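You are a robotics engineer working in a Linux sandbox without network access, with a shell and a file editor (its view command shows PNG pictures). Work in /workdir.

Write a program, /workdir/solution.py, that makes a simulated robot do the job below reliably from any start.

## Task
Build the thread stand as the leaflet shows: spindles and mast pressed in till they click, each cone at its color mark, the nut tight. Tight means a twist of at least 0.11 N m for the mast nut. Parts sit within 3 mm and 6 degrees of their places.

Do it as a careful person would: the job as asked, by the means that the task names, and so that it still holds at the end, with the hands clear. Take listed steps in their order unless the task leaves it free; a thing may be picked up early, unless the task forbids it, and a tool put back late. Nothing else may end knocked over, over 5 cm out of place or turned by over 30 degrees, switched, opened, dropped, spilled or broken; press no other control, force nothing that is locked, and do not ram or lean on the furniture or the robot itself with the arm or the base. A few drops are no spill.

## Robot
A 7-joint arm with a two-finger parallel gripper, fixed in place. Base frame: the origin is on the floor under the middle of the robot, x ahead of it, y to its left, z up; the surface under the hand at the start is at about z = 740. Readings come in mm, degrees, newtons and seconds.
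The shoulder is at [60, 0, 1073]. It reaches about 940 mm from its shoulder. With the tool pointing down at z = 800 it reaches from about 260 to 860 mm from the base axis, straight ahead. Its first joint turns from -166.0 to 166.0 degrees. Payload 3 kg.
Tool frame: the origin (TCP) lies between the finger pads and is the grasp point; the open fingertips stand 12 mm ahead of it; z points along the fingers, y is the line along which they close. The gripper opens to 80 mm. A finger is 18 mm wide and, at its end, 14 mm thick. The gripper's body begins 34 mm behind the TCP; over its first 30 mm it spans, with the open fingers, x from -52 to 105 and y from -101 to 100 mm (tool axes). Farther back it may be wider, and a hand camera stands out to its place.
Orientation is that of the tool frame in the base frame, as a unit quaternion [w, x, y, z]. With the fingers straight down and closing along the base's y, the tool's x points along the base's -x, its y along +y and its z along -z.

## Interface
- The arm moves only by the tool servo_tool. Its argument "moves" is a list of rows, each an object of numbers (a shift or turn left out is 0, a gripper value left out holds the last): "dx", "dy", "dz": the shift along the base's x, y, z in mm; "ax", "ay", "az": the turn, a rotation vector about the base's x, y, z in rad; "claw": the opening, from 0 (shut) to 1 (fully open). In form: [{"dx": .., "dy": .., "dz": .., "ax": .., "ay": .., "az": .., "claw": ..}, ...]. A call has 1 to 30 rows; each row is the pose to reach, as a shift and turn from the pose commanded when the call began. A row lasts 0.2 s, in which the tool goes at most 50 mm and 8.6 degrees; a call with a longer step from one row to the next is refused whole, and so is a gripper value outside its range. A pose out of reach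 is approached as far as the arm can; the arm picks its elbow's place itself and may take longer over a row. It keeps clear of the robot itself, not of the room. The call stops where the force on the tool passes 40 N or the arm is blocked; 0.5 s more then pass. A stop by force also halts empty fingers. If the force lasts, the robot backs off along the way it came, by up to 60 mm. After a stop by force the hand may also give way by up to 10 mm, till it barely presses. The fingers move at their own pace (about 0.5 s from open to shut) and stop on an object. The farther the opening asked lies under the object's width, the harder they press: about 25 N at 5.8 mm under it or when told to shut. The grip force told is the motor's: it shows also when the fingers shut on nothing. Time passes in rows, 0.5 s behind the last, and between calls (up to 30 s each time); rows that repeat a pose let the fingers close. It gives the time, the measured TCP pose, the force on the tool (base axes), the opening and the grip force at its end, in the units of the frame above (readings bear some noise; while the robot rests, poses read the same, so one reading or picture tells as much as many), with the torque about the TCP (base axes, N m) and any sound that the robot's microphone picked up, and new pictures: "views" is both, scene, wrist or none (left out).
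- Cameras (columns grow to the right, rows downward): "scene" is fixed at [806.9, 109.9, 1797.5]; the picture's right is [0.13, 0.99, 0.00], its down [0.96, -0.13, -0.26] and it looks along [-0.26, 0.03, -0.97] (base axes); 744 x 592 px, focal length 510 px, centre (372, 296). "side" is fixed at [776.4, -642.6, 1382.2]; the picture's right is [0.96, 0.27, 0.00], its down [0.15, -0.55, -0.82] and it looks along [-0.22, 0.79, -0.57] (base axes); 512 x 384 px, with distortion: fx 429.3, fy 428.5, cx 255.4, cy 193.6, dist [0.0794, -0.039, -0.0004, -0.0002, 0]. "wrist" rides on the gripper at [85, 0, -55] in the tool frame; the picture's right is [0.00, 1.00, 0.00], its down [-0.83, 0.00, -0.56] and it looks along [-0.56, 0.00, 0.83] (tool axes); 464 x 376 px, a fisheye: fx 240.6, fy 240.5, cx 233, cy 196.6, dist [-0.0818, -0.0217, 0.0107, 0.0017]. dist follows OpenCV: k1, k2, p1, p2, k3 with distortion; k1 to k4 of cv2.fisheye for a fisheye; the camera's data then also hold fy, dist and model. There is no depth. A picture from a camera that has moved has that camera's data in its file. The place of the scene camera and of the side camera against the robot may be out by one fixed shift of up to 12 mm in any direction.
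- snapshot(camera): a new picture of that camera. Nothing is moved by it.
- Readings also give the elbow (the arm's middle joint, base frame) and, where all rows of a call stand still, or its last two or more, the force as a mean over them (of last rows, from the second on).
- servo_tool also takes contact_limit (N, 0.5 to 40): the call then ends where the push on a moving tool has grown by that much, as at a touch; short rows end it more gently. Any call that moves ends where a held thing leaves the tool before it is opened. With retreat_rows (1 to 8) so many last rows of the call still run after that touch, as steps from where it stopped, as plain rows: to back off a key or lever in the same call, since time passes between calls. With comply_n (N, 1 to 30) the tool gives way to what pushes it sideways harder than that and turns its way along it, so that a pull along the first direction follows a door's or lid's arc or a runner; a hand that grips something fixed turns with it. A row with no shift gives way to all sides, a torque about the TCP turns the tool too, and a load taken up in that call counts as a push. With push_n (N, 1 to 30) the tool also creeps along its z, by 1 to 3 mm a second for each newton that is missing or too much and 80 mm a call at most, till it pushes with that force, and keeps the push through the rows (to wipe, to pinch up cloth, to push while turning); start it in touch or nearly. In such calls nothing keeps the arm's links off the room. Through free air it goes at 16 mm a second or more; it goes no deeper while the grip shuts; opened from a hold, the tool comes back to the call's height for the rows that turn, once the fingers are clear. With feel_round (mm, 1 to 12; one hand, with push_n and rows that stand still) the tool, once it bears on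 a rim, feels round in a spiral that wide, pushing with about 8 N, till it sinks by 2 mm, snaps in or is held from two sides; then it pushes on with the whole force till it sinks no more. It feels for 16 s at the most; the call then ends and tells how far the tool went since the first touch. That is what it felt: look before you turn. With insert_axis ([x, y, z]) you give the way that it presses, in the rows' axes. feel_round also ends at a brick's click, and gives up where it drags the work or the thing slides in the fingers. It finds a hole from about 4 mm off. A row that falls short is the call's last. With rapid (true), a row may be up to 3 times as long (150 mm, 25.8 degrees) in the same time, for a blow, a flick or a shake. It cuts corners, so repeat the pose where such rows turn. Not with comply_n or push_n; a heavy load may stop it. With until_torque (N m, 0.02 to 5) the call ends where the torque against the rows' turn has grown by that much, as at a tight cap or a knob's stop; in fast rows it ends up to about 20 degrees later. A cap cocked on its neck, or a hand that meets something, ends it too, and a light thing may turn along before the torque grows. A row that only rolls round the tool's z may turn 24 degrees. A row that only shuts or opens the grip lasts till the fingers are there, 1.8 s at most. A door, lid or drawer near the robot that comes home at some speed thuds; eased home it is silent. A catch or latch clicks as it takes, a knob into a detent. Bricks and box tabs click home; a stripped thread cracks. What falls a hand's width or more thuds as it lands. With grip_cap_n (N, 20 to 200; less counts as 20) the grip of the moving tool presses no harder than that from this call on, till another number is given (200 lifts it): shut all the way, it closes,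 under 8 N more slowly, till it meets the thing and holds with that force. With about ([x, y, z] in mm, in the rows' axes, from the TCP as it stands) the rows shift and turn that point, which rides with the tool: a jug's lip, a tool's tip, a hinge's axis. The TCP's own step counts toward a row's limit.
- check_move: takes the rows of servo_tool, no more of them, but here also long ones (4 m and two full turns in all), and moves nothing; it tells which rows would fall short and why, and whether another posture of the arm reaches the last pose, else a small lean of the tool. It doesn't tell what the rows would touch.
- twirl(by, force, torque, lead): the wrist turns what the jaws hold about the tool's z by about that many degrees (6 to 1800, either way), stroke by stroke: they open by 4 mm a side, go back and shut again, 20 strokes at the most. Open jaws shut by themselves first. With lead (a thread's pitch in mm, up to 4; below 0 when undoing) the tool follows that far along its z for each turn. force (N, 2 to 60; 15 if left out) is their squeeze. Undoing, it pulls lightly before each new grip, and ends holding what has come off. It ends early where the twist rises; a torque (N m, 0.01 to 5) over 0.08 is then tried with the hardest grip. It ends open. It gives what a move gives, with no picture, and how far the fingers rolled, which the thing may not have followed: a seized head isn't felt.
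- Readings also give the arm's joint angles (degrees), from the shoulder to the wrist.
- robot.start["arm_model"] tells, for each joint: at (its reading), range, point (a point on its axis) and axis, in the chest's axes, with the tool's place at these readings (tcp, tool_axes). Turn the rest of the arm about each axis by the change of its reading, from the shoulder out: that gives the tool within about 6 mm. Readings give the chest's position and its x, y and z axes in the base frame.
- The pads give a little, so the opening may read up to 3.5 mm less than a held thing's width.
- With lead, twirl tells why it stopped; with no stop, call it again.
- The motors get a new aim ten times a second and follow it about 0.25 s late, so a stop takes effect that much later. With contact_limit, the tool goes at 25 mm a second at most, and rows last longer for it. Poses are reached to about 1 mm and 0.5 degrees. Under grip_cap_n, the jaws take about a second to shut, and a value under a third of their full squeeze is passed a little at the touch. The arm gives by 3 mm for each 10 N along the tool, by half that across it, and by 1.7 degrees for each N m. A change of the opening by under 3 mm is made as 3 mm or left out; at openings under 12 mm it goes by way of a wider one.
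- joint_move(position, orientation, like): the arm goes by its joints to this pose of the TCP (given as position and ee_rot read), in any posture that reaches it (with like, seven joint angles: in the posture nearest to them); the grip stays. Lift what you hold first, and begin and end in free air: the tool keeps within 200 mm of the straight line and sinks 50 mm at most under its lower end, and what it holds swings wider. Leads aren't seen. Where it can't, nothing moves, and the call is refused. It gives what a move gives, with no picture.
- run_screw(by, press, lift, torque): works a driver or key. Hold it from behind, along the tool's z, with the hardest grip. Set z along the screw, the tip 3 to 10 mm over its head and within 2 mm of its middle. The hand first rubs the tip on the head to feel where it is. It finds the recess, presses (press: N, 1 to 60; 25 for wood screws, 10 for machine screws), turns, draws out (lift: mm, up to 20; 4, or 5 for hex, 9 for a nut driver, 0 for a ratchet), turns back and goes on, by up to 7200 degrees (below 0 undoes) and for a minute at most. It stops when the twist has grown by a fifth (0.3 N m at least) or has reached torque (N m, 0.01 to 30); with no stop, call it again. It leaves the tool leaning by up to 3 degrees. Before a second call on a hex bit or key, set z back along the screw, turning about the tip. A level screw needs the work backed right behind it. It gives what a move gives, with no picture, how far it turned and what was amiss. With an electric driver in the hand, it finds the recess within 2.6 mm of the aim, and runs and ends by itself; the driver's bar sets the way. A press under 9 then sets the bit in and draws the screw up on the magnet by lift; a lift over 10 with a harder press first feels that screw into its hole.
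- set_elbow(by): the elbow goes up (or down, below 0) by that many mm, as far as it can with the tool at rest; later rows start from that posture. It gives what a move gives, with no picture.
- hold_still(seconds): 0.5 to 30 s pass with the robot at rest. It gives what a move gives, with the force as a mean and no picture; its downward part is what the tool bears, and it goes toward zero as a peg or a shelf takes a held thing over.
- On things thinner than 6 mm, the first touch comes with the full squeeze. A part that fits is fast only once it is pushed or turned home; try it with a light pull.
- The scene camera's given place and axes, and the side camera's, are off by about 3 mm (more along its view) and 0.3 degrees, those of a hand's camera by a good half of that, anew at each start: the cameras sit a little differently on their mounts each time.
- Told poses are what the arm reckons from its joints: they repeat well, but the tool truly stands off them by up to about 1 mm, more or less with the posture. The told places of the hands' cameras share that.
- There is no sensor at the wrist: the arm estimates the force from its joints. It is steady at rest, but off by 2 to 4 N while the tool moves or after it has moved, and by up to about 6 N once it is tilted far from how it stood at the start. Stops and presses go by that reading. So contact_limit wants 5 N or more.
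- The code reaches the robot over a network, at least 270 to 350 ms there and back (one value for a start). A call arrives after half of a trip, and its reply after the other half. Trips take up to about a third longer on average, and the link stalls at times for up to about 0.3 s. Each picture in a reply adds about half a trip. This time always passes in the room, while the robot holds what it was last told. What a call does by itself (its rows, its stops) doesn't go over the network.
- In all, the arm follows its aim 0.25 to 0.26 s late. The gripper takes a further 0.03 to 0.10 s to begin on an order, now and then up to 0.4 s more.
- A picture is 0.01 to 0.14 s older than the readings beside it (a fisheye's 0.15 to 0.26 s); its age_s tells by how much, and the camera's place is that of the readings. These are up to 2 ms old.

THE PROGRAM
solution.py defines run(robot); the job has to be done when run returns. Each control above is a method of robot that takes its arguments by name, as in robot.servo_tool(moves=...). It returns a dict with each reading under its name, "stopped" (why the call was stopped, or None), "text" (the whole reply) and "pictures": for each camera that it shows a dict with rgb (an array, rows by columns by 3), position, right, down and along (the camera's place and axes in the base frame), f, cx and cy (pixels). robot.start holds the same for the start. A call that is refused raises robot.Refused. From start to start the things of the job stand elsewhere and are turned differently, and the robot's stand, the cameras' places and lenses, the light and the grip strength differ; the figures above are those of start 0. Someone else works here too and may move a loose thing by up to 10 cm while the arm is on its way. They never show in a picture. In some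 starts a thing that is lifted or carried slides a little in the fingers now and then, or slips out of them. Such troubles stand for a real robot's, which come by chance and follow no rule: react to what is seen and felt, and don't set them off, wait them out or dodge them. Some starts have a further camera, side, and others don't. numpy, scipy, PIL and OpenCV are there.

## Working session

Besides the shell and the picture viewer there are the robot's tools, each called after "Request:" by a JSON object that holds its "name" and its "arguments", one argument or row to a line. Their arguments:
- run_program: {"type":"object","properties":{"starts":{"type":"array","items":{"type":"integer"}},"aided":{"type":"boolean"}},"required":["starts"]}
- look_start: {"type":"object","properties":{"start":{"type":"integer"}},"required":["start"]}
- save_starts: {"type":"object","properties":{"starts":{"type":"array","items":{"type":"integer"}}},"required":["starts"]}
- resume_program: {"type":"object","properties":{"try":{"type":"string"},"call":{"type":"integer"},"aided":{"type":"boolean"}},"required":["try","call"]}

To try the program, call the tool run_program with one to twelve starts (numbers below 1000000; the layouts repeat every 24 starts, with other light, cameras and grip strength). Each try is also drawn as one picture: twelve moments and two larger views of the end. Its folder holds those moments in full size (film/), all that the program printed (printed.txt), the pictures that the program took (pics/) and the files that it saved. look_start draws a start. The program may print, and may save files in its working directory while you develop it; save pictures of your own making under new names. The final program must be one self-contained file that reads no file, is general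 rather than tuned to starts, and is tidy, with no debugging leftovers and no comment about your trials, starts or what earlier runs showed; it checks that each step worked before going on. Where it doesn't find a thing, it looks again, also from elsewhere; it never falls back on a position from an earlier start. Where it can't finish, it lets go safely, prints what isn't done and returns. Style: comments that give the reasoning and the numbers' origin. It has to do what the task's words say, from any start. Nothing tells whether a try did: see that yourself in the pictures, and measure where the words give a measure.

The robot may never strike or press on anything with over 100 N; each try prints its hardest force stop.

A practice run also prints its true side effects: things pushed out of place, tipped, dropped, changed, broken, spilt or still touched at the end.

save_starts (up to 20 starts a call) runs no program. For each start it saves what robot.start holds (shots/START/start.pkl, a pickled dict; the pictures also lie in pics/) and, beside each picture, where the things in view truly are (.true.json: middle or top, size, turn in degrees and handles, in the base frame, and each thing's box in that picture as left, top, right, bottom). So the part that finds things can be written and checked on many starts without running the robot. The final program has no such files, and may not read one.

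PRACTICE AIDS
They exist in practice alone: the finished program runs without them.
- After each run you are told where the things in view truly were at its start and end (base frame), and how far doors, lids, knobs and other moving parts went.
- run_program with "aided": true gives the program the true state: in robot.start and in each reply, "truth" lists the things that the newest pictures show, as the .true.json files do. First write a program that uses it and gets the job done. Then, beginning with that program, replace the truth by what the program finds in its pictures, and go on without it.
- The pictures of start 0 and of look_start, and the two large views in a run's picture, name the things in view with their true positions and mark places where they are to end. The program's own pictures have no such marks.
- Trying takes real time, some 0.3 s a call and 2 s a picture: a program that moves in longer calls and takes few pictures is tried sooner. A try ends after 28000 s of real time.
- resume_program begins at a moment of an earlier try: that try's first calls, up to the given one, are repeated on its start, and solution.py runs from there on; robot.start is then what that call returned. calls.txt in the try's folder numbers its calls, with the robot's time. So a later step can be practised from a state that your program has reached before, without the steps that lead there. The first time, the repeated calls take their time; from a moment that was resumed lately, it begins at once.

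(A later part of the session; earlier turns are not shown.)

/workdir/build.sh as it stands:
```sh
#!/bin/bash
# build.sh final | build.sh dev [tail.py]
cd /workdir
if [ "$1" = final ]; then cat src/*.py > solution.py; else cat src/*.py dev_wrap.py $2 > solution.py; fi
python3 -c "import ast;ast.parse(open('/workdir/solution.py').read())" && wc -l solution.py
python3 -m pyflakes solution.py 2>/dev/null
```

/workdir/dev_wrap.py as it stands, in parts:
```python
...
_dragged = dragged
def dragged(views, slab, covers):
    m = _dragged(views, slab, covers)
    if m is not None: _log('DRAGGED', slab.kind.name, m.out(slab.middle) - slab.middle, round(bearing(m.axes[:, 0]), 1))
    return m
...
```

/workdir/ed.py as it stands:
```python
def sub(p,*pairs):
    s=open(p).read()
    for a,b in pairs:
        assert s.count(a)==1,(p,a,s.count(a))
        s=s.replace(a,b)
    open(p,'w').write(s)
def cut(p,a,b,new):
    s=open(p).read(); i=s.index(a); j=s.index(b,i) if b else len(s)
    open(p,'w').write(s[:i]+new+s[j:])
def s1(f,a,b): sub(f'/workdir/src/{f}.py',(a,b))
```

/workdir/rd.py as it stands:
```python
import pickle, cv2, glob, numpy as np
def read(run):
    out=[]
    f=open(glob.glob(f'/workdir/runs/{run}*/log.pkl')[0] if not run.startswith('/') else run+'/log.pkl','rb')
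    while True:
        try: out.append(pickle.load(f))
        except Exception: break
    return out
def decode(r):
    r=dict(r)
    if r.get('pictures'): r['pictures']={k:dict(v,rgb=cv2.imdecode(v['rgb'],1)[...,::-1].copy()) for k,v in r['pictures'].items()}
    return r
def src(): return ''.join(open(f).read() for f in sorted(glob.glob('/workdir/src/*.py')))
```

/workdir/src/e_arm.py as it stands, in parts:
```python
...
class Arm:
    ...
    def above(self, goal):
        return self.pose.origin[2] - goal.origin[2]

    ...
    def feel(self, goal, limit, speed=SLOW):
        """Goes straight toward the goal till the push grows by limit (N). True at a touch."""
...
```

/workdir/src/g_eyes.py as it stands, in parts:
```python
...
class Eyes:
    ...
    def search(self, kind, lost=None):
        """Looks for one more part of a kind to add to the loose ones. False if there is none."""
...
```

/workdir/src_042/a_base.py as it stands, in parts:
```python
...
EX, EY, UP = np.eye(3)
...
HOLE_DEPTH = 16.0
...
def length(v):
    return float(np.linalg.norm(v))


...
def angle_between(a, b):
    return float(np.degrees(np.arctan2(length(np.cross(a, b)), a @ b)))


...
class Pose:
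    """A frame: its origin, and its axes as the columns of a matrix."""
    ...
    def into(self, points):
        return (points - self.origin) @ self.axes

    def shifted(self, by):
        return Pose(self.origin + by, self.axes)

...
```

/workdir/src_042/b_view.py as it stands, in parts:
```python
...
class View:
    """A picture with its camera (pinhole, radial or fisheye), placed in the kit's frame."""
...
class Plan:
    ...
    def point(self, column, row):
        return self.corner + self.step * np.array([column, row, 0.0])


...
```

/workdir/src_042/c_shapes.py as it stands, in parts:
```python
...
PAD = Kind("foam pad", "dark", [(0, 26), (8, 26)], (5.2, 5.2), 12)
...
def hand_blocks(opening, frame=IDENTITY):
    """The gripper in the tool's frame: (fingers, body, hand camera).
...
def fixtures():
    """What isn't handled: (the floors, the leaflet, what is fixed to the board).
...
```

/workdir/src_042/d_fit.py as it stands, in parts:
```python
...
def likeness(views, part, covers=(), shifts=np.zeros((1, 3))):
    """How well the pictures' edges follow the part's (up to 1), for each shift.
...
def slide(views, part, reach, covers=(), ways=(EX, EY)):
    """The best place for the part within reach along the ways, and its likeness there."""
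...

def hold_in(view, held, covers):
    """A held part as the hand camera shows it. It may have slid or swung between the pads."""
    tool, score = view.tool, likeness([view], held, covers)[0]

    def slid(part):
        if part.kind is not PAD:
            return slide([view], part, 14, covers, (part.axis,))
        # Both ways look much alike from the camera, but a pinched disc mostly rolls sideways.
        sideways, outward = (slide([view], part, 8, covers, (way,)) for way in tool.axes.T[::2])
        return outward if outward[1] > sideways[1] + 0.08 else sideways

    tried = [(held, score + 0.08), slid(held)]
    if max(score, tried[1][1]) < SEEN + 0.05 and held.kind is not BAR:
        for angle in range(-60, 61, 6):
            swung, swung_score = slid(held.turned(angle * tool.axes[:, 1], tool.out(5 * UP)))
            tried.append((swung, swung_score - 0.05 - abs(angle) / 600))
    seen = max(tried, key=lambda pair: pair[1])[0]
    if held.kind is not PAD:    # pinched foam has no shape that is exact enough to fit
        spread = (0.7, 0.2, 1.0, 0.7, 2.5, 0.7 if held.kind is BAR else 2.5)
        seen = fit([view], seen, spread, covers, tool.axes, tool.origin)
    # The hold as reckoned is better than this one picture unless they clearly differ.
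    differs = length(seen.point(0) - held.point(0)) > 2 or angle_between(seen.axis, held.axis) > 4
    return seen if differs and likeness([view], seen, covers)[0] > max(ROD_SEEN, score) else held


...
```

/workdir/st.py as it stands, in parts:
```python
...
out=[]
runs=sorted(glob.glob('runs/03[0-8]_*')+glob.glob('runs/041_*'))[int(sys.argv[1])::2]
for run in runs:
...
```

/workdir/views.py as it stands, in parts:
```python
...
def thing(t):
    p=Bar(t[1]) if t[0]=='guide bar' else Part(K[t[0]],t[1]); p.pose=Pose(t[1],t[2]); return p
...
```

View /workdir/v/a.png

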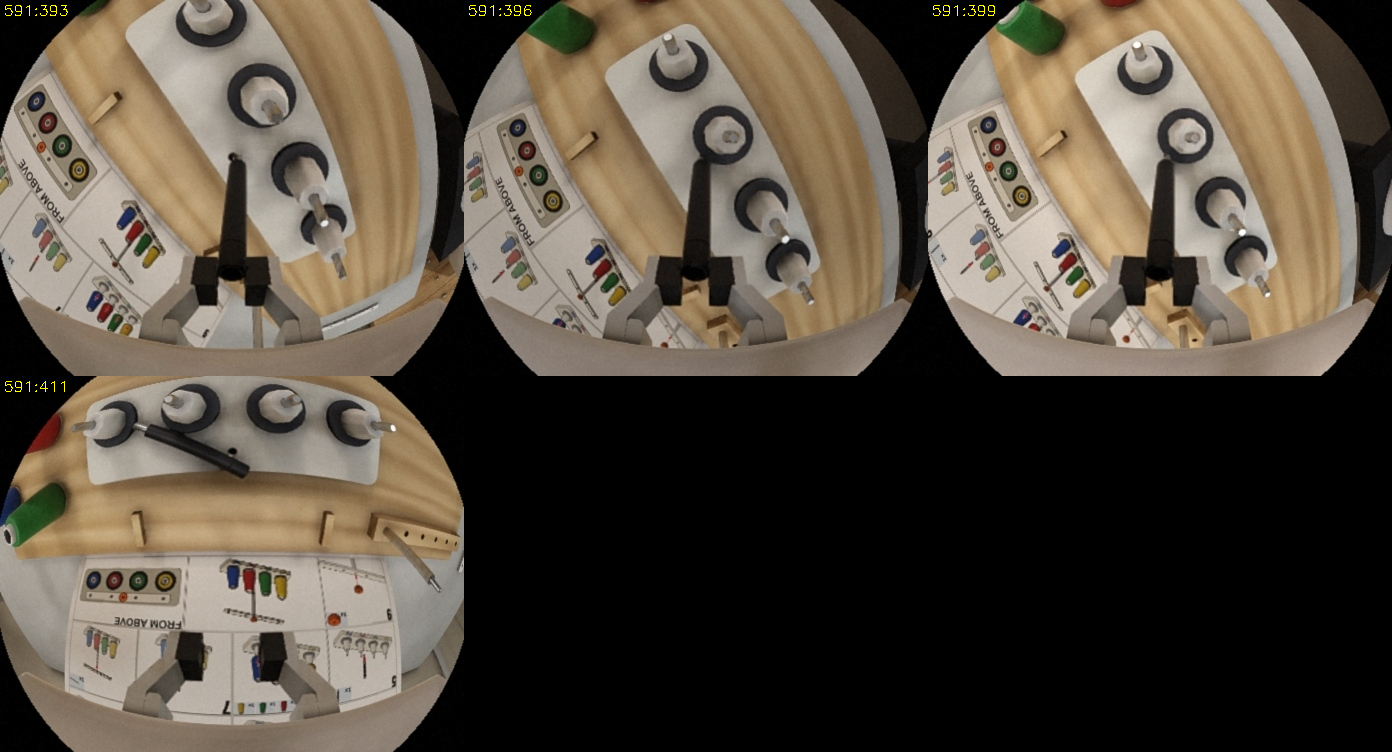

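```bash
cd /workdir && cat views.py; grep -n "^def slide" -A26 src/d_fit.py; grep -n "^SPINDLE\b\|^SPINDLE =\|^LOWER_MAST\|^UPPER_MAST\|^HOLDER\|^NUT\|^CONES\|^HOLE_DEPTH\|^SEEN\|^SURE" -A1 src/*.py; grep -h "check_load" runs/0[2-4]*/log.txt | python3 -c "
import sys,re
import numpy as np
from collections import defaultdict
d=defaultdict(list)
for l in sys.stdin:
    m=re.search(r'check_load (.*) L (\S+) -> (\S+)',l)
    if m: d[m[1].split()[-1] if 'cone'==m[1].split()[-1] else m[1]].append(float(m[3]))
for k,v in d.items(): print(k,len(v),np.percentile(v,[1,3,10,50]).round(2))"
```

```text
"""views_of(run, n0, n1) -> (job, views) for offline replay of wrist pictures with call numbers n0..n1"""
from rd import *
exec(src())
np.set_printoptions(precision=1, suppress=True, linewidth=200)
K={k.name:k for k in (SPINDLE,LOWER_MAST,UPPER_MAST,PAD,HOLDER,NUT,BAR,*CONES.values())}
def thing(t):
    p=Bar(t[1]) if t[0]=='guide bar' else Part(K[t[0]],t[1]); p.pose=Pose(t[1],t[2]); return p
def D(p): return None if p is None else f'{p.kind.name} {p.middle} T{p.tilt:.1f}/{bearing(p.axis):.0f}'+(f' yaw {bearing(p.pose.axes[:,0]):.1f}' if p.kind is BAR else '')
class FakeRobot:
    class Refused(Exception): pass
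    def check_move(s,**k): return dict(text='')
def views_of(run,n0,n1):
    L=read(run); rb=FakeRobot(); rb.start=L[0][2]; job=Job(rb); views=[]; pic=None; S=None; last=None; n=0
    for name,kw,r in L:
        if name=='state':
            if kw['n']<=n1: S=kw; 
            n=kw['n']
        if n>n1: break
        if 'position' in r and name!='check_move': last=r
        if name=='snapshot' and 'wrist' in r['pictures']: pic=r
        if name=='tag' and kw['name']=='look' and n0<=kw['n']<=n1:
            v=View(decode(pic)['pictures']['wrist'],Pose(*kw['kit']),kw['mount'],kw['white']); t=Pose(*kw['tool'])
            f,b,_=hand_blocks(kw['opening'],t); v.hand,v.tool,v.n=f+b[:3],t,kw['n']; views.append(v)
    a=job.arm; a.set_frame(Pose(*S['kit'])); a.note(last); a.aim=Pose(*S['aim']); a.mount,a.white=S['mount'],S['white']
    steps=seats_for(('yellow','green','red','blue')); job.seats=steps; job.space.stand=[s.part for s in steps]
    job.space.built=[s.part for s in steps[:len(steps)-S['nleft']]]; job.space.loose=[thing(t) for t in S['things']]
    job.space.load=S['load'] and thing(S['load']); job.lost=S['lost'] and thing(S['lost']); job.hands.width=S['width']
    return job,views
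46:def slide(views, part, reach, covers=(), ways=(EX, EY)):
47-    """The best place for the part within reach along the ways, and its likeness there."""
48-    steps = int(min(reach / 1.2, 12) if len(ways) > 1 else 2 * reach)       # to each side
49-    ticks = np.linspace(-reach, reach, 2 * steps + 1)
50-    shifts = np.array(list(product(ticks, repeat=len(ways)))) @ np.array(ways)
51-    scores = likeness(views, part, covers, shifts)
52-    best = (scores - 0.04 * (np.linalg.norm(shifts, axis=1) / reach) ** 2).argmax()
53-    return part.shifted(shifts[best]), float(scores[best])
54-
55-
56-def nearest_edges(view, pixels, normals, reach):
57-    """How far along each normal the picture's edge lies (pixels), and how clear it is."""
58-    ticks = np.arange(-reach - 1.5, reach + 1.6, 0.5)
59-    along = normals[:, ::-1] * [1, -1]
60-    across = pixels[:, None] + normals[:, None] * ticks[:, None]
61-    rgb = sum(view.colours(across + k * along[:, None]) for k in (-1, 0, 1)) / 3
62-    # No logarithm here: it would pull each edge toward its dark side.
63-    tone = rgb / (rgb.mean(axis=1, keepdims=True) + DARK) @ TONE
64-    change = np.linalg.norm(tone[:, 4:] - tone[:, :-4], axis=2) / 2
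65-    ticks = ticks[2:-2]
66-    middle = change[:, 1:-1]
67-    peak = (middle >= change[:, :-2]) & (middle >= change[:, 2:])
68-    clear = middle ** 2 / (middle ** 2 + (1.5 * EDGE) ** 2) * peak
69-    i = (clear * middle ** 0.25 * np.exp(-0.5 * (ticks[1:-1] / reach) ** 2)).argmax(axis=1)
70-    rows = np.arange(len(i))
71-    before, at, after = (change[rows, i + k] for k in range(3))
72-    between = np.clip((after - before) / (2 * (2 * at - before - after) + 1e-9), -0.5, 0.5)
src/a_base.py:35:HOLE_DEPTH = 16.0
src/a_base.py-36-RACK_HOLES = np.array([[x, -10.0, RACK] for x in range(-385, -184, 40)])
--
src/c_shapes.py:57:SPINDLE = Kind("spindle", None, [(0, 3.6), (16, 4), (85, 4), (91, 2.3)], (0, 0), 80)
src/c_shapes.py:58:LOWER_MAST = Kind("lower mast", "dark", [(0, 3.5), (16, 4), (16.1, 6.8), (116, 6.8)], (0, 4.7), 105)
src/c_shapes.py:59:UPPER_MAST = Kind("upper mast", None, [(0, 3.5), (16, 4), (16.1, 5.9), (116, 5.9), (116.1, 3),
src/c_shapes.py-60-                                       (132.5, 3)], (0, 0), 105)
--
src/c_shapes.py:62:HOLDER = Kind("cone holder", "white", [(0, 16.4), (37.8, 11.3)], (4.1, 4.1), 29)
src/c_shapes.py:63:NUT = Kind("nut", "orange", [(0, 6.5), (6, 6.5), (6.1, 12.6), (16, 12.6)], (2.9, 2.9), 16)
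src/c_shapes.py-64-BAR = Kind("guide bar", "white", [(0, 11), (8, 11)], (3.5, 3.5), 4)
src/c_shapes.py:65:CONES = {colour: Kind(colour + " cone", colour, [(0, 21.5), (5.5, 21), (9.5, 26.9), (94.6, 19.5),
src/c_shapes.py-66-                                                 (99, 12), (106, 11.2)], (19, 8.6), 87)
--
src/d_fit.py:207:SEEN, SURE = 0.55, 0.72     # likeness: a part scores about 0.85, and what isn't one under 0.5
src/d_fit.py-208-ROD_SEEN = 0.4              # enough where the place is known, as for bright steel against wood
spindle 285 [0.49 0.56 0.66 0.78]
foam pad 254 [0.28 0.43 0.53 0.67]
cone holder 234 [0.53 0.55 0.58 0.66]
lower mast 78 [0.54 0.58 0.69 0.76]
cone 227 [0.51 0.68 0.76 0.82]
upper mast 82 [0.45 0.46 0.48 0.52]
guide bar 52 [0.63 0.67 0.72 0.77]
nut 60 [0.59 0.6  0.71 0.78]
```

```bash
cd /workdir && cat > /tmp/p.py <<'E'
from views import *
import re,sys,inspect,os
new=src().replace('part, 14, covers, (part.axis,)','part, 24, covers, (part.axis,)')
i=new.index('def hold_in'); exec(new[i:new.index('def dragged')].replace('def hold_in','def hold_new'))
runs=sorted(glob.glob('runs/049_*')+glob.glob('runs/041_*')+glob.glob('runs/038_*')+glob.glob('runs/025_*')+glob.glob('runs/023_*'))[int(os.environ['H'])::2]
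N=0
for run in runs[::-1]:
    if not os.path.exists(run+'/log.txt'): continue
    ns={int(m) for m in re.findall(r'\[(\d+) t\d+\] check_load',open(run+'/log.txt').read())}
    for name,kw,r in read('/workdir/'+run):
        if name=='snapshot' and 'wrist' in r['pictures']: pic=r
        if name=='tag' and kw['name']=='look' and kw['n'] in ns and kw['part'] and kw['part'][0]!='foam pad':
            v=View(decode(pic)['pictures']['wrist'],Pose(*kw['kit']),kw['mount'],kw['white']); t=Pose(*kw['tool'])
            f,b,_=hand_blocks(kw['opening'],t); v.hand,v.tool=f+b[:3],t
            held=thing(kw['part']); cov=fixtures()[2]+[fixtures()[1]]+[thing(x) for x in kw['things']]
            a,b=hold_in(v,held,cov),hold_new(v,held,cov); N+=1
            if length(a.point(0)-b.point(0))>1.5:
                def d(p): return f'{t.into(p.point(0))-t.into(held.point(0))} ang {angle_between(p.axis,held.axis):.0f} L {likeness([v],p,cov)[0]:.2f}'
                print(run[5:],kw['n'],held.kind.name,'op',kw['opening'],'old',d(a),'new',d(b),flush=True)
print('done',N)
E
export OMP_NUM_THREADS=1; (H=0 timeout 560 python3 - < /tmp/p.py > /tmp/h0.out 2>&1 &); H=1 timeout 560 python3 - < /tmp/p.py; sleep 10; cat /tmp/h0.out
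```

```text
049_start591 393 lower mast op 12.0 old [-31.    0.9   0.2] ang 17 L 0.48 new [ 2.3  0.8 16.9] ang 1 L 0.61
041_start184 195 spindle op 6.6 old [0. 0. 0.] ang 0 L 0.56 new [-22.6  -1.1   0.2] ang 1 L 0.69
038_start174 155 spindle op 8.0 old [0. 0. 0.] ang 0 L 0.56 new [-5.1  0.  20.8] ang 1 L 0.65
038_start170 572 yellow cone op 37.8 old [44.3 -0.8 -9.8] ang 32 L 0.49 new [31.1 -2.5 19. ] ang 17 L 0.65
025_start138 133 spindle op 6.8 old [ 2.  -0.6  3.4] ang 1 L 0.77 new [ 4.  -0.5  3.4] ang 3 L 0.75
done 455
041_start181 199 spindle op 6.6 old [-12.5   0.4   1.3] ang 1 L 0.54 new [-23.3   0.3   5.9] ang 2 L 0.69
041_start181 202 spindle op 6.6 old [ 8.6  0.3 -7.6] ang 4 L 0.55 new [-15.3  -1.2  13.6] ang 6 L 0.74
041_start181 205 spindle op 6.6 old [ 3.4 -1.1  9.5] ang 8 L 0.69 new [0. 0. 0.] ang 0 L 0.24
025_start145 132 spindle op 6.7 old [2.3 0.2 6. ] ang 1 L 0.68 new [ 1.3  0.2 18. ] ang 1 L 0.83
done 333
```

```bash
cd /workdir && python3 - <<'E'
from ed import *
s1('d_fit','''        if part.kind is not PAD:
            return slide([view], part, 14, covers, (part.axis,))
''','''        if part.kind is not PAD:    # after 24 mm a rod hangs by the very fingertips
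            return slide([view], part, 24, covers, (part.axis,))
''')
s1('h_hands','''            if not arm.clicked and arm.above(goal) > HOLE_DEPTH - 3:
''','''            # Well below the goal, it has passed beside the hole or swung away.
            if not (arm.clicked or -8 < arm.above(goal) < HOLE_DEPTH - 3):
''')
s1('i_job','''        for limit in (7,) if from_side else (28, 34):
            if not clicked:
                arm.feel(arm.aim.shifted(-(max(arm.above(goal), 0) + 11) * UP), limit, 3)
                clicked = arm.clicked
''','''        for push, speed in [(7, 3)] if from_side else [(28, 3), (32, 1)]:
            if not clicked:
                more = max(push - max(arm.reply["force"][2], 0), 7)     # on top of the present push
                arm.feel(arm.aim.shifted(-(max(arm.above(goal), 0) + 11) * UP), more, speed)
                clicked = arm.clicked
''')
E
awk 'length>100' src/*.py; grep -h -B1 "contact_limit': 28" runs/0[2-4]*/log.txt | grep -A1 "push_n" | cut -c1-170 | head -20; ./build.sh dev tail_inj2.py
```

```text
[662 t1081]     servo_tool {'push_n': 12, 'feel_round': 4} z 860.9 F [-1.2 -0.1  0.7] op 12.8 ['the tool went since the first touch: [3.2, 3.5, -17.0]', 'stopped in row 3
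[663 t1083]     servo_tool {'contact_limit': 28} z 861.0 F [-4.2 -0.1 24.3] op 13.2 []
--
[373 t620]     servo_tool {'push_n': 12, 'feel_round': 4} z 861.1 F [2.1 0.9 1.7] op 14.1 ['the tool went since the first touch: [-0.7, -0.8, -15.1]', 'stopped in row 3: 
[374 t622]     servo_tool {'contact_limit': 28} z 859.8 F [ 0.9 -1.1 17.2] op 14.1 ['heard: snap']
--
[162 t334]     servo_tool {'push_n': 12, 'feel_round': 4} z 846.3 F [-2.3 -2.4  6.7] op 7.1 ['the tool went since the first touch: [0.2, 0.6, -2.7]']
[163 t336]     servo_tool {'contact_limit': 28} z 838.0 F [-4.9 -6.6 21.4] op 7.8 ['heard: snap']
--
[347 t581]     servo_tool {'push_n': 12, 'feel_round': 4} z 835.8 F [-0.1 -0.9 -2.2] op 7.9 ['the tool went since the first touch: [1.6, 1.5, -16.3]', 'stopped in row 3: 
[348 t583]     servo_tool {'contact_limit': 28} z 835.9 F [-5.8 -4.6 21.5] op 7.9 []
--
[291 t488]     servo_tool {'push_n': 12, 'feel_round': 4} z 834.7 F [-0.8  1.4  0.6] op 8.0 ['the tool went since the first touch: [3.5, 1.2, -16.8]', 'stopped in row 3: 
[292 t490]     servo_tool {'contact_limit': 28} z 834.4 F [-5.4  1.3 21.7] op 8.0 []
--
[303 t551]     servo_tool {'push_n': 12, 'feel_round': 4} z 831.6 F [-1.1 -3.3  4.1] op 8.0 ['the tool went since the first touch: [-1.0, 5.2, -17.1]', 'stopped in row 3:
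[304 t553]     servo_tool {'contact_limit': 28} z 831.7 F [-1.2 -9.  27.8] op 8.0 []
--
[402 t664]     servo_tool {'push_n': 12, 'feel_round': 4} z 818.4 F [0.5 2.  2.6] op 12.0 ['the tool went since the first touch: [5.9, 2.8, -72.5]']
[403 t665]     servo_tool {'contact_limit': 28} z 808.7 F [3.  3.5 4.7] op 12.0 []
3051 solution.py
```

Request:
{"name": "run_program", "arguments": {
  "starts": [198,558,177,178,179,180,181,183,185,186,187,188],
  "aided": true
}}

```text
start 198: the program ran to its end; ended at 1427 s after 783 calls; force stops 0; side effects: none; picture: runs/054_start198/film.png
truly, at the start (base frame, mm): foam pad middle [22.0, 529.0, 753.0], turned 124.0 degrees; cone holder middle [94.0, 470.0, 763.0], turned 125.0 degrees; yellow thread cone middle [674.0, 542.0, 802.0], turned 28.0 degrees; foam pad middle [-14.0, 628.0, 753.0], turned -129.0 degrees; cone holder middle [160.0, 436.0, 754.0], turned 14.0 degrees; green thread cone middle [515.0, 717.0, 802.0], turned 0.0 degrees; foam pad middle [-131.0, 651.0, 753.0], turned -75.0 degrees; cone holder middle [383.0, 499.0, 768.0], turned -72.0 degrees; red thread cone middle [515.0, 612.0, 802.0], turned 0.0 degrees; foam pad middle [67.0, 618.0, 753.0], turned 95.0 degrees; cone holder middle [451.0, 551.0, 768.0], turned 12.0 degrees; blue thread cone middle [647.0, 654.0, 802.0], turned 165.0 degrees; thread guide bar middle [280.0, 772.0, 765.0], turned 0.0 degrees; spindle middle [-105.0, 762.0, 794.0], turned 0.0 degrees; spindle middle [-65.0, 762.0, 794.0], turned 0.0 degrees; spindle middle [-25.0, 762.0, 794.0], turned 0.0 degrees
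truly, at the end (base frame, mm): foam pad middle [168.0, 645.0, 775.0], turned 100.0 degrees; cone holder middle [318.0, 645.0, 799.0], turned 109.0 degrees; yellow thread cone middle [168.0, 646.0, 833.0], turned 72.0 degrees; foam pad middle [318.0, 646.0, 775.0], turned -153.0 degrees; cone holder middle [393.0, 645.0, 799.0], turned -167.0 degrees; green thread cone middle [243.0, 644.0, 833.0], turned 135.0 degrees; foam pad middle [393.0, 645.0, 775.0], turned -117.0 degrees; cone holder middle [168.0, 645.0, 799.0], turned -54.0 degrees; red thread cone middle [318.0, 645.0, 833.0], turned 14.0 degrees; foam pad middle [243.0, 645.0, 775.0], turned 76.0 degrees; cone holder middle [243.0, 645.0, 799.0], turned -12.0 degrees; blue thread cone middle [392.0, 645.0, 833.0], turned -135.0 degrees; thread guide bar middle [280.0, 691.0, 975.0], turned 180.0 degrees; spindle middle [318.0, 645.0, 800.0], turned -30.0 degrees; spindle middle [243.0, 645.0, 800.0], turned -29.0 degrees; spindle middle [393.0, 645.0, 800.0], turned -42.0 degrees
drops bar bar bar holder nut | The thread stand is built. time 1427 real 2118

start 558: the program ran to its end; ended at 289 s after 155 calls; force stops 0; side effects: none; picture: runs/054_start558/film.png
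truly, at the start (base frame, mm): foam pad middle [22.0, 529.0, 753.0], turned 124.0 degrees; cone holder middle [94.0, 470.0, 763.0], turned 125.0 degrees; yellow thread cone middle [674.0, 542.0, 802.0], turned 28.0 degrees; foam pad middle [-14.0, 628.0, 753.0], turned -129.0 degrees; cone holder middle [160.0, 436.0, 754.0], turned 14.0 degrees; green thread cone middle [515.0, 717.0, 802.0], turned 0.0 degrees; foam pad middle [-131.0, 651.0, 753.0], turned -75.0 degrees; cone holder middle [383.0, 499.0, 768.0], turned -72.0 degrees; red thread cone middle [515.0, 612.0, 802.0], turned 0.0 degrees; foam pad middle [67.0, 618.0, 753.0], turned 95.0 degrees; cone holder middle [451.0, 551.0, 768.0], turned 12.0 degrees; blue thread cone middle [647.0, 654.0, 802.0], turned 165.0 degrees; thread guide bar middle [280.0, 772.0, 765.0], turned 0.0 degrees; spindle middle [-105.0, 762.0, 794.0], turned 0.0 degrees; spindle middle [-65.0, 762.0, 794.0], turned 0.0 degrees; spindle middle [-25.0, 762.0, 794.0], turned 0.0 degrees
truly, at the end (base frame, mm): foam pad middle [22.0, 529.0, 753.0], turned 125.0 degrees; cone holder middle [94.0, 470.0, 763.0], turned 125.0 degrees; yellow thread cone middle [674.0, 542.0, 802.0], turned 28.0 degrees; foam pad middle [-14.0, 628.0, 753.0], turned -129.0 degrees; cone holder middle [160.0, 436.0, 754.0], turned 14.0 degrees; green thread cone middle [515.0, 717.0, 802.0], turned 0.0 degrees; foam pad middle [-131.0, 651.0, 753.0], turned -75.0 degrees; cone holder middle [383.0, 499.0, 768.0], turned -72.0 degrees; red thread cone middle [515.0, 612.0, 802.0], turned 0.0 degrees; foam pad middle [67.0, 618.0, 753.0], turned 95.0 degrees; cone holder middle [451.0, 551.0, 768.0], turned 12.0 degrees; blue thread cone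 middle [647.0, 654.0, 802.0], turned 165.0 degrees; thread guide bar middle [86.0, 579.0, 770.0], turned 33.0 degrees; spindle middle [-105.0, 762.0, 794.0], turned 0.0 degrees; spindle middle [-65.0, 762.0, 794.0], turned 0.0 degrees; spindle middle [-25.0, 762.0, 794.0], turned 0.0 degrees
drops bar | Stopped: the spindle could not be fitted. Not fitted: spindle, spindle, spindle, spindle, foam pad, foam pad, foam pad, foam pad, cone holder, cone ho time 288 real 393

start 177: the program ran to its end; ended at 1626 s after 1012 calls; force stops 0; side effects: none; picture: runs/054_start177/film.png
truly, at the start (base frame, mm): foam pad middle [332.0, 470.0, 753.0], turned 129.0 degrees; cone holder middle [319.0, 211.0, 768.0], turned 87.0 degrees; yellow thread cone middle [754.0, -169.0, 802.0], turned 81.0 degrees; foam pad middle [386.0, 269.0, 753.0], turned 125.0 degrees; cone holder middle [613.0, -156.0, 764.0], turned 39.0 degrees; green thread cone middle [765.0, 37.0, 802.0], turned -45.0 degrees; foam pad middle [353.0, 118.0, 753.0], turned -39.0 degrees; cone holder middle [417.0, 31.0, 759.0], turned -88.0 degrees; red thread cone middle [691.0, -38.0, 802.0], turned -45.0 degrees; foam pad middle [359.0, 346.0, 753.0], turned -150.0 degrees; cone holder middle [557.0, -11.0, 768.0], turned -70.0 degrees; blue thread cone middle [851.0, -75.0, 802.0], turned 141.0 degrees; thread guide bar middle [638.0, 242.0, 765.0], turned -45.0 degrees; spindle middle [359.0, 507.0, 794.0], turned -45.0 degrees; spindle middle [387.0, 479.0, 794.0], turned -45.0 degrees; spindle middle [415.0, 450.0, 794.0], turned -45.0 degrees
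truly, at the end (base frame, mm): foam pad middle [522.0, 179.0, 775.0], turned 82.0 degrees; cone holder middle [468.0, 231.0, 799.0], turned 71.0 degrees; yellow thread cone middle [468.0, 230.0, 833.0], turned 118.0 degrees; foam pad middle [575.0, 126.0, 775.0], turned 108.0 degrees; cone holder middle [628.0, 73.0, 799.0], turned 69.0 degrees; green thread cone middle [522.0, 180.0, 833.0], turned -176.0 degrees; foam pad middle [628.0, 73.0, 775.0], turned -19.0 degrees; cone holder middle [522.0, 179.0, 799.0], turned -45.0 degrees; red thread cone middle [574.0, 127.0, 833.0], turned 48.0 degrees; foam pad middle [469.0, 231.0, 775.0], turned -129.0 degrees; cone holder middle [574.0, 126.0, 799.0], turned -135.0 degrees; blue thread cone middle [628.0, 74.0, 833.0], turned 166.0 degrees; thread guide bar middle [581.0, 185.0, 975.0], turned -45.0 degrees; spindle middle [628.0, 73.0, 800.0], turned -91.0 degrees; spindle middle [521.0, 179.0, 800.0], turned -76.0 degrees; spindle middle [575.0, 126.0, 800.0], turned -92.0 degrees
drops bar pad pad cone cone cone cone nut nut nut | The thread stand is built. time 1626 real 2268

start 178: the program ran to its end; ended at 2070 s after 1064 calls; force stops 0; side effects: ts cone yellow on the floor; picture: runs/054_start178/film.png
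truly, at the start (base frame, mm): foam pad middle [56.0, 517.0, 753.0], turned -91.0 degrees; cone holder middle [201.0, 268.0, 759.0], turned -111.0 degrees; yellow thread cone middle [743.0, 393.0, 802.0], turned -131.0 degrees; foam pad middle [117.0, 444.0, 753.0], turned -15.0 degrees; cone holder middle [105.0, 269.0, 763.0], turned 108.0 degrees; green thread cone middle [615.0, 517.0, 802.0], turned 0.0 degrees; foam pad middle [19.0, 317.0, 753.0], turned -146.0 degrees; cone holder middle [654.0, 311.0, 768.0], turned -40.0 degrees; red thread cone middle [615.0, 412.0, 802.0], turned 0.0 degrees; foam pad middle [132.0, 346.0, 753.0], turned -111.0 degrees; cone holder middle [442.0, 349.0, 768.0], turned -72.0 degrees; blue thread cone middle [760.0, 523.0, 802.0], turned 96.0 degrees; thread guide bar middle [380.0, 572.0, 765.0], turned 0.0 degrees; spindle middle [-5.0, 562.0, 794.0], turned 0.0 degrees; spindle middle [35.0, 562.0, 794.0], turned 0.0 degrees; spindle middle [75.0, 562.0, 794.0], turned 0.0 degrees
truly, at the end (base frame, mm): foam pad middle [312.0, 489.0, 775.0], turned -135.0 degrees; cone holder middle [239.0, 480.0, 799.0], turned -90.0 degrees; yellow thread cone middle [160.0, 270.0, 22.0], turned 127.0 degrees; foam pad middle [238.0, 480.0, 775.0], turned 4.0 degrees; cone holder middle [313.0, 490.0, 799.0], turned 14.0 degrees; green thread cone middle [165.0, 471.0, 833.0], turned 73.0 degrees; foam pad middle [91.0, 459.0, 775.0], turned 41.0 degrees; cone holder middle [165.0, 470.0, 799.0], turned 27.0 degrees; red thread cone middle [239.0, 481.0, 833.0], turned 24.0 degrees; foam pad middle [166.0, 469.0, 775.0], turned -85.0 degrees; cone holder middle [91.0, 458.0, 799.0], turned -135.0 degrees; blue thread cone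 middle [313.0, 491.0, 833.0], turned 173.0 degrees; thread guide bar middle [-119.0, 502.0, 744.0], turned -90.0 degrees; spindle middle [313.0, 490.0, 800.0], turned -39.0 degrees; spindle middle [239.0, 479.0, 800.0], turned -39.0 degrees; spindle middle [165.0, 469.0, 800.0], turned -24.0 degrees
drops bar bar mast mast mast | Stopped: no upper mast is to be seen. Not fitted: upper mast, guide bar, nut. time 2070 real 2822

start 179: the program ran to its end; ended at 1499 s after 825 calls; force stops 0; side effects: none; picture: runs/054_start179/film.png
truly, at the start (base frame, mm): foam pad middle [7.0, 530.0, 753.0], turned -99.0 degrees; cone holder middle [52.0, 321.0, 763.0], turned -150.0 degrees; yellow thread cone middle [756.0, 397.0, 802.0], turned 4.0 degrees; foam pad middle [162.0, 540.0, 753.0], turned -49.0 degrees; cone holder middle [258.0, 317.0, 763.0], turned 32.0 degrees; green thread cone middle [615.0, 567.0, 802.0], turned 0.0 degrees; foam pad middle [48.0, 669.0, 751.0], turned -21.0 degrees; cone holder middle [548.0, 316.0, 763.0], turned 98.0 degrees; red thread cone middle [615.0, 462.0, 802.0], turned 0.0 degrees; foam pad middle [147.0, 400.0, 753.0], turned -101.0 degrees; cone holder middle [446.0, 401.0, 768.0], turned -160.0 degrees; blue thread cone middle [733.0, 546.0, 802.0], turned 39.0 degrees; thread guide bar middle [380.0, 622.0, 765.0], turned 0.0 degrees; spindle middle [-5.0, 612.0, 794.0], turned 0.0 degrees; spindle middle [35.0, 612.0, 794.0], turned 0.0 degrees; spindle middle [75.0, 612.0, 794.0], turned 0.0 degrees
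truly, at the end (base frame, mm): foam pad middle [343.0, 495.0, 775.0], turned -144.0 degrees; yellow thread cone middle [268.0, 495.0, 833.0], turned 49.0 degrees; foam pad middle [493.0, 494.0, 775.0], turned -108.0 degrees; cone holder middle [418.0, 494.0, 799.0], turned 48.0 degrees; green thread cone middle [343.0, 496.0, 833.0], turned 0.0 degrees; foam pad middle [417.0, 493.0, 775.0], turned -64.0 degrees; cone holder middle [343.0, 495.0, 799.0], turned 144.0 degrees; red thread cone middle [417.0, 495.0, 833.0], turned 105.0 degrees; foam pad middle [268.0, 495.0, 775.0], turned -102.0 degrees; cone holder middle [268.0, 495.0, 799.0], turned -149.0 degrees; blue thread cone middle [493.0, 495.0, 833.0], turned 129.0 degrees; thread guide bar middle [381.0, 539.0, 975.0], turned -180.0 degrees; spindle middle [493.0, 493.0, 800.0], turned -42.0 degrees; spindle middle [343.0, 494.0, 800.0], turned -32.0 degrees; spindle middle [418.0, 494.0, 800.0], turned -32.0 degrees; spindle middle [268.0, 495.0, 800.0], turned -17.0 degrees
drops spindle pad holder mast bar bar | The thread stand is built. time 1499 real 2292

start 180: the program ran to its end; ended at 1320 s after 762 calls; force stops 0; side effects: none; picture: runs/054_start180/film.png
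truly, at the start (base frame, mm): foam pad middle [-2.0, 359.0, 753.0], turned 107.0 degrees; cone holder middle [301.0, 345.0, 768.0], turned -143.0 degrees; yellow thread cone middle [708.0, 407.0, 802.0], turned 117.0 degrees; foam pad middle [34.0, 500.0, 753.0], turned -158.0 degrees; cone holder middle [502.0, 347.0, 768.0], turned -67.0 degrees; green thread cone middle [565.0, 567.0, 802.0], turned 0.0 degrees; foam pad middle [121.0, 332.0, 752.0], turned 21.0 degrees; cone holder middle [195.0, 349.0, 768.0], turned -38.0 degrees; red thread cone middle [565.0, 462.0, 802.0], turned 0.0 degrees; foam pad middle [115.0, 445.0, 753.0], turned -88.0 degrees; cone holder middle [412.0, 380.0, 768.0], turned 89.0 degrees; blue thread cone middle [677.0, 616.0, 802.0], turned 169.0 degrees; thread guide bar middle [330.0, 622.0, 765.0], turned 0.0 degrees; spindle middle [-55.0, 612.0, 794.0], turned 0.0 degrees; spindle middle [-15.0, 612.0, 794.0], turned 0.0 degrees; spindle middle [25.0, 612.0, 794.0], turned 0.0 degrees
truly, at the end (base frame, mm): foam pad middle [292.0, 495.0, 775.0], turned 61.0 degrees; cone holder middle [292.0, 495.0, 799.0], turned -143.0 degrees; yellow thread cone middle [217.0, 496.0, 833.0], turned 163.0 degrees; foam pad middle [368.0, 495.0, 775.0], turned 178.0 degrees; cone holder middle [217.0, 495.0, 799.0], turned -52.0 degrees; green thread cone middle [292.0, 495.0, 833.0], turned 46.0 degrees; foam pad middle [443.0, 496.0, 775.0], turned 9.0 degrees; cone holder middle [368.0, 494.0, 799.0], turned -5.0 degrees; red thread cone middle [367.0, 496.0, 833.0], turned 15.0 degrees; foam pad middle [217.0, 495.0, 775.0], turned -118.0 degrees; cone holder middle [442.0, 495.0, 799.0], turned 118.0 degrees; blue thread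 cone middle [441.0, 495.0, 833.0], turned -130.0 degrees; thread guide bar middle [330.0, 541.0, 975.0], turned 0.0 degrees; spindle middle [443.0, 495.0, 800.0], turned -47.0 degrees; spindle middle [368.0, 495.0, 800.0], turned -47.0 degrees; spindle middle [218.0, 495.0, 800.0], turned 59.0 degrees
drops spindle mast bar bar nut | The thread stand is built. time 1320 real 1915

start 181: the program ran to its end; ended at 1367 s after 697 calls; force stops 0; side effects: none; picture: runs/054_start181/film.png
truly, at the start (base frame, mm): foam pad middle [503.0, 590.0, 750.0], turned -2.0 degrees; cone holder middle [414.0, 143.0, 754.0], turned 142.0 degrees; yellow thread cone middle [829.0, -110.0, 802.0], turned -19.0 degrees; foam pad middle [458.0, 443.0, 753.0], turned -45.0 degrees; cone holder middle [292.0, 331.0, 768.0], turned 170.0 degrees; green thread cone middle [836.0, 107.0, 802.0], turned -45.0 degrees; foam pad middle [426.0, 239.0, 753.0], turned 49.0 degrees; cone holder middle [630.0, -6.0, 768.0], turned 96.0 degrees; red thread cone middle [762.0, 33.0, 802.0], turned -45.0 degrees; foam pad middle [363.0, 380.0, 753.0], turned 60.0 degrees; cone holder middle [613.0, 69.0, 768.0], turned -45.0 degrees; blue thread cone middle [950.0, 28.0, 802.0], turned 170.0 degrees; thread guide bar middle [709.0, 313.0, 765.0], turned -45.0 degrees; spindle middle [429.0, 578.0, 794.0], turned -45.0 degrees; spindle middle [458.0, 549.0, 794.0], turned -45.0 degrees; spindle middle [486.0, 521.0, 794.0], turned -45.0 degrees
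truly, at the end (base frame, mm): foam pad middle [699.0, 143.0, 775.0], turned -46.0 degrees; cone holder middle [699.0, 144.0, 799.0], turned 158.0 degrees; yellow thread cone middle [540.0, 303.0, 833.0], turned 26.0 degrees; foam pad middle [646.0, 197.0, 775.0], turned -90.0 degrees; cone holder middle [539.0, 303.0, 799.0], turned 126.0 degrees; green thread cone middle [592.0, 250.0, 833.0], turned -14.0 degrees; foam pad middle [592.0, 249.0, 775.0], turned 54.0 degrees; cone holder middle [592.0, 250.0, 799.0], turned 123.0 degrees; red thread cone middle [646.0, 198.0, 833.0], turned -29.0 degrees; foam pad middle [540.0, 302.0, 775.0], turned -3.0 degrees; cone holder middle [646.0, 197.0, 799.0], turned -21.0 degrees; blue thread cone middle [700.0, 144.0, 833.0], turned -99.0 degrees; thread guide bar middle [239.0, 514.0, 744.0], turned 45.0 degrees; spindle middle [645.0, 196.0, 800.0], turned -88.0 degrees; spindle middle [592.0, 249.0, 800.0], turned -73.0 degrees; spindle middle [698.0, 143.0, 800.0], turned -88.0 degrees
drops holder mast | Stopped: no upper mast is to be seen. Not fitted: upper mast, guide bar, nut. time 1366 real 1888

start 183: the program ran to its end; ended at 1970 s after 1081 calls; force stops 1, the hardest at 46 N; side effects: none; picture: runs/054_start183/film.png
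truly, at the start (base frame, mm): foam pad middle [435.0, 66.0, 753.0], turned 1.0 degrees; cone holder middle [310.0, 96.0, 768.0], turned 142.0 degrees; yellow thread cone middle [364.0, -666.0, 802.0], turned 167.0 degrees; foam pad middle [351.0, -246.0, 753.0], turned 93.0 degrees; cone holder middle [268.0, -346.0, 763.0], turned 5.0 degrees; green thread cone middle [517.0, -515.0, 802.0], turned -90.0 degrees; foam pad middle [329.0, -96.0, 753.0], turned 15.0 degrees; cone holder middle [323.0, -14.0, 768.0], turned -48.0 degrees; red thread cone middle [412.0, -515.0, 802.0], turned -90.0 degrees; foam pad middle [471.0, -17.0, 753.0], turned -53.0 degrees; cone holder middle [332.0, -385.0, 768.0], turned -90.0 degrees; blue thread cone middle [493.0, -632.0, 802.0], turned 162.0 degrees; thread guide bar middle [572.0, -280.0, 765.0], turned -90.0 degrees; spindle middle [562.0, 105.0, 794.0], turned -90.0 degrees; spindle middle [562.0, 65.0, 794.0], turned -90.0 degrees; spindle middle [562.0, 25.0, 794.0], turned -90.0 degrees
truly, at the end (base frame, mm): foam pad middle [445.0, -243.0, 775.0], turned -58.0 degrees; cone holder middle [445.0, -393.0, 799.0], turned 55.0 degrees; yellow thread cone middle [446.0, -167.0, 833.0], turned -149.0 degrees; foam pad middle [444.0, -168.0, 775.0], turned 119.0 degrees; cone holder middle [445.0, -242.0, 799.0], turned 29.0 degrees; green thread cone middle [446.0, -242.0, 833.0], turned -124.0 degrees; foam pad middle [445.0, -392.0, 775.0], turned -17.0 degrees; cone holder middle [445.0, -317.0, 799.0], turned -98.0 degrees; red thread cone middle [447.0, -317.0, 833.0], turned 31.0 degrees; foam pad middle [445.0, -317.0, 775.0], turned -98.0 degrees; cone holder middle [445.0, -167.0, 799.0], turned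 -56.0 degrees; blue thread cone middle [446.0, -393.0, 833.0], turned 107.0 degrees; thread guide bar middle [501.0, 217.0, 744.0], turned 0.0 degrees; spindle middle [445.0, -318.0, 800.0], turned -149.0 degrees; spindle middle [445.0, -243.0, 800.0], turned -136.0 degrees; spindle middle [445.0, -393.0, 800.0], turned -149.0 degrees
drops spindle mast mast cone cone | Stopped: no upper mast is to be seen. Not fitted: upper mast, guide bar, nut. time 1970 real 2510

start 185: the program ran to its end; ended at 1377 s after 745 calls; force stops 0; side effects: none; picture: runs/054_start185/film.png
truly, at the start (base frame, mm): foam pad middle [9.0, 600.0, 753.0], turned 46.0 degrees; cone holder middle [320.0, 414.0, 768.0], turned -130.0 degrees; yellow thread cone middle [715.0, 512.0, 802.0], turned 0.0 degrees; foam pad middle [175.0, 553.0, 753.0], turned -89.0 degrees; cone holder middle [213.0, 389.0, 768.0], turned 50.0 degrees; green thread cone middle [615.0, 617.0, 802.0], turned 0.0 degrees; foam pad middle [67.0, 421.0, 753.0], turned -80.0 degrees; cone holder middle [374.0, 369.0, 763.0], turned 0.0 degrees; red thread cone middle [615.0, 512.0, 802.0], turned 0.0 degrees; foam pad middle [139.0, 444.0, 753.0], turned 90.0 degrees; cone holder middle [703.0, 438.0, 768.0], turned 99.0 degrees; blue thread cone middle [738.0, 602.0, 802.0], turned 133.0 degrees; thread guide bar middle [380.0, 672.0, 765.0], turned 0.0 degrees; spindle middle [-5.0, 662.0, 794.0], turned 0.0 degrees; spindle middle [35.0, 662.0, 794.0], turned 0.0 degrees; spindle middle [75.0, 662.0, 794.0], turned 0.0 degrees
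truly, at the end (base frame, mm): foam pad middle [268.0, 545.0, 775.0], turned 3.0 degrees; cone holder middle [268.0, 545.0, 799.0], turned -130.0 degrees; yellow thread cone middle [267.0, 545.0, 833.0], turned 30.0 degrees; foam pad middle [492.0, 545.0, 775.0], turned -106.0 degrees; cone holder middle [343.0, 545.0, 799.0], turned 34.0 degrees; green thread cone middle [344.0, 545.0, 833.0], turned -15.0 degrees; foam pad middle [342.0, 544.0, 775.0], turned -101.0 degrees; cone holder middle [492.0, 545.0, 799.0], turned -177.0 degrees; red thread cone middle [417.0, 546.0, 833.0], turned 105.0 degrees; foam pad middle [417.0, 544.0, 775.0], turned 44.0 degrees; cone holder middle [417.0, 545.0, 799.0], turned 113.0 degrees; blue thread cone middle [491.0, 545.0, 833.0], turned -152.0 degrees; thread guide bar middle [380.0, 591.0, 975.0], turned -180.0 degrees; spindle middle [268.0, 545.0, 800.0], turned 137.0 degrees; spindle middle [418.0, 545.0, 800.0], turned -32.0 degrees; spindle middle [493.0, 545.0, 800.0], turned 2.0 degrees
drops spindle holder cone bar | The thread stand is built. time 1377 real 1996

start 186: the program ran to its end; ended at 3489 s after 1498 calls; force stops 0; side effects: none; picture: runs/054_start186/film.png
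truly, at the start (base frame, mm): foam pad middle [310.0, 399.0, 753.0], turned -21.0 degrees; cone holder middle [279.0, 322.0, 768.0], turned -51.0 degrees; yellow thread cone middle [882.0, -86.0, 802.0], turned 157.0 degrees; foam pad middle [422.0, 408.0, 753.0], turned -45.0 degrees; cone holder middle [311.0, 209.0, 763.0], turned 162.0 degrees; green thread cone middle [800.0, 72.0, 802.0], turned -45.0 degrees; foam pad middle [393.0, 147.0, 752.0], turned 33.0 degrees; cone holder middle [542.0, 129.0, 768.0], turned -131.0 degrees; red thread cone middle [726.0, -2.0, 802.0], turned -45.0 degrees; foam pad middle [363.0, 312.0, 753.0], turned 82.0 degrees; cone holder middle [684.0, -94.0, 768.0], turned 114.0 degrees; blue thread cone middle [915.0, 33.0, 802.0], turned 69.0 degrees; thread guide bar middle [673.0, 277.0, 765.0], turned -45.0 degrees; spindle middle [394.0, 542.0, 794.0], turned -45.0 degrees; spindle middle [422.0, 514.0, 794.0], turned -45.0 degrees; spindle middle [450.0, 486.0, 794.0], turned -45.0 degrees
truly, at the end (base frame, mm): foam pad middle [503.0, 267.0, 775.0], turned -34.0 degrees; cone holder middle [504.0, 267.0, 799.0], turned -96.0 degrees; yellow thread cone middle [505.0, 268.0, 833.0], turned -173.0 degrees; foam pad middle [610.0, 160.0, 775.0], turned -90.0 degrees; cone holder middle [663.0, 108.0, 799.0], turned 104.0 degrees; green thread cone middle [558.0, 214.0, 833.0], turned -75.0 degrees; foam pad middle [662.0, 107.0, 775.0], turned 18.0 degrees; cone holder middle [557.0, 214.0, 799.0], turned -68.0 degrees; red thread cone middle [610.0, 161.0, 833.0], turned 60.0 degrees; foam pad middle [558.0, 214.0, 775.0], turned -123.0 degrees; cone holder middle [610.0, 161.0, 799.0], turned 127.0 degrees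; blue thread cone middle [663.0, 109.0, 833.0], turned 144.0 degrees; thread guide bar middle [186.0, 497.0, 744.0], turned 44.0 degrees; spindle middle [663.0, 108.0, 800.0], turned -92.0 degrees; spindle middle [610.0, 161.0, 800.0], turned -46.0 degrees; spindle middle [557.0, 214.0, 800.0], turned -8.0 degrees
drops bar bar spindle spindle spindle holder mast | Stopped: no upper mast is to be seen. Not fitted: upper mast, guide bar, nut. time 3489 real 4150

start 187: the program ran to its end; ended at 1140 s after 674 calls; force stops 1, the hardest at 41 N; side effects: none; picture: runs/054_start187/film.png
truly, at the start (base frame, mm): foam pad middle [158.0, 356.0, 753.0], turned 168.0 degrees; cone holder middle [7.0, 287.0, 754.0], turned -162.0 degrees; yellow thread cone middle [678.0, 477.0, 802.0], turned -155.0 degrees; foam pad middle [33.0, 526.0, 753.0], turned 62.0 degrees; cone holder middle [245.0, 382.0, 768.0], turned 0.0 degrees; green thread cone middle [515.0, 567.0, 802.0], turned 0.0 degrees; foam pad middle [-122.0, 411.0, 753.0], turned -128.0 degrees; cone holder middle [439.0, 320.0, 759.0], turned 117.0 degrees; red thread cone middle [515.0, 462.0, 802.0], turned 0.0 degrees; foam pad middle [28.0, 432.0, 753.0], turned 27.0 degrees; cone holder middle [552.0, 370.0, 768.0], turned -73.0 degrees; blue thread cone middle [637.0, 612.0, 802.0], turned 75.0 degrees; thread guide bar middle [280.0, 622.0, 765.0], turned 0.0 degrees; spindle middle [-105.0, 612.0, 794.0], turned 0.0 degrees; spindle middle [-65.0, 612.0, 794.0], turned 0.0 degrees; spindle middle [-25.0, 612.0, 794.0], turned 0.0 degrees
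truly, at the end (base frame, mm): foam pad middle [318.0, 495.0, 775.0], turned 154.0 degrees; cone holder middle [393.0, 495.0, 799.0], turned 38.0 degrees; yellow thread cone middle [168.0, 495.0, 833.0], turned -110.0 degrees; foam pad middle [392.0, 496.0, 775.0], turned -9.0 degrees; cone holder middle [317.0, 495.0, 799.0], turned 34.0 degrees; green thread cone middle [242.0, 495.0, 833.0], turned 45.0 degrees; foam pad middle [243.0, 496.0, 775.0], turned 173.0 degrees; cone holder middle [167.0, 495.0, 799.0], turned 148.0 degrees; red thread cone middle [317.0, 495.0, 833.0], turned 15.0 degrees; foam pad middle [168.0, 495.0, 775.0], turned 13.0 degrees; cone holder middle [243.0, 495.0, 799.0], turned -23.0 degrees; blue thread cone middle [393.0, 495.0, 833.0], turned 120.0 degrees; thread guide bar middle [279.0, 541.0, 975.0], turned 0.0 degrees; spindle middle [243.0, 495.0, 800.0], turned -43.0 degrees; spindle middle [318.0, 495.0, 800.0], turned -44.0 degrees; spindle middle [393.0, 495.0, 800.0], turned -43.0 degrees
drops pad holder nut | The thread stand is built. time 1140 real 1701

start 188: the program ran to its end; ended at 910 s after 609 calls; force stops 0; side effects: ts cone red on the floor; picture: runs/054_start188/film.png
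truly, at the start (base frame, mm): foam pad middle [-8.0, 413.0, 753.0], turned -66.0 degrees; cone holder middle [238.0, 298.0, 768.0], turned 36.0 degrees; yellow thread cone middle [721.0, 379.0, 802.0], turned -72.0 degrees; foam pad middle [139.0, 485.0, 753.0], turned -13.0 degrees; cone holder middle [511.0, 270.0, 759.0], turned 157.0 degrees; green thread cone middle [615.0, 517.0, 802.0], turned 0.0 degrees; foam pad middle [51.0, 318.0, 753.0], turned 60.0 degrees; cone holder middle [356.0, 302.0, 768.0], turned 156.0 degrees; red thread cone middle [615.0, 412.0, 802.0], turned 0.0 degrees; foam pad middle [154.0, 411.0, 753.0], turned -176.0 degrees; cone holder middle [485.0, 332.0, 768.0], turned 0.0 degrees; blue thread cone middle [746.0, 508.0, 802.0], turned 58.0 degrees; thread guide bar middle [380.0, 572.0, 765.0], turned 0.0 degrees; spindle middle [-5.0, 562.0, 794.0], turned 0.0 degrees; spindle middle [35.0, 562.0, 794.0], turned 0.0 degrees; spindle middle [75.0, 562.0, 794.0], turned 0.0 degrees
truly, at the end (base frame, mm): foam pad middle [267.0, 444.0, 775.0], turned -83.0 degrees; cone holder middle [343.0, 445.0, 799.0], turned 36.0 degrees; yellow thread cone middle [268.0, 445.0, 833.0], turned -43.0 degrees; foam pad middle [417.0, 445.0, 775.0], turned -43.0 degrees; cone holder middle [492.0, 445.0, 799.0], turned 172.0 degrees; green thread cone middle [343.0, 444.0, 833.0], turned 61.0 degrees; foam pad middle [343.0, 445.0, 775.0], turned 9.0 degrees; cone holder middle [267.0, 444.0, 799.0], turned 159.0 degrees; red thread cone middle [319.0, 191.0, 22.0], turned 147.0 degrees; foam pad middle [492.0, 445.0, 775.0], turned 153.0 degrees; cone holder middle [417.0, 445.0, 799.0], turned -16.0 degrees; blue thread cone middle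 [746.0, 508.0, 802.0], turned 58.0 degrees; thread guide bar middle [-121.0, 502.0, 744.0], turned -90.0 degrees; spindle middle [493.0, 445.0, 800.0], turned -47.0 degrees; spindle middle [418.0, 445.0, 800.0], turned -47.0 degrees; spindle middle [268.0, 445.0, 800.0], turned -16.0 degrees
drops pad cone | Stopped: no red cone is to be seen. Not fitted: red cone, blue cone, upper mast, guide bar, nut. time 910 real 988
```

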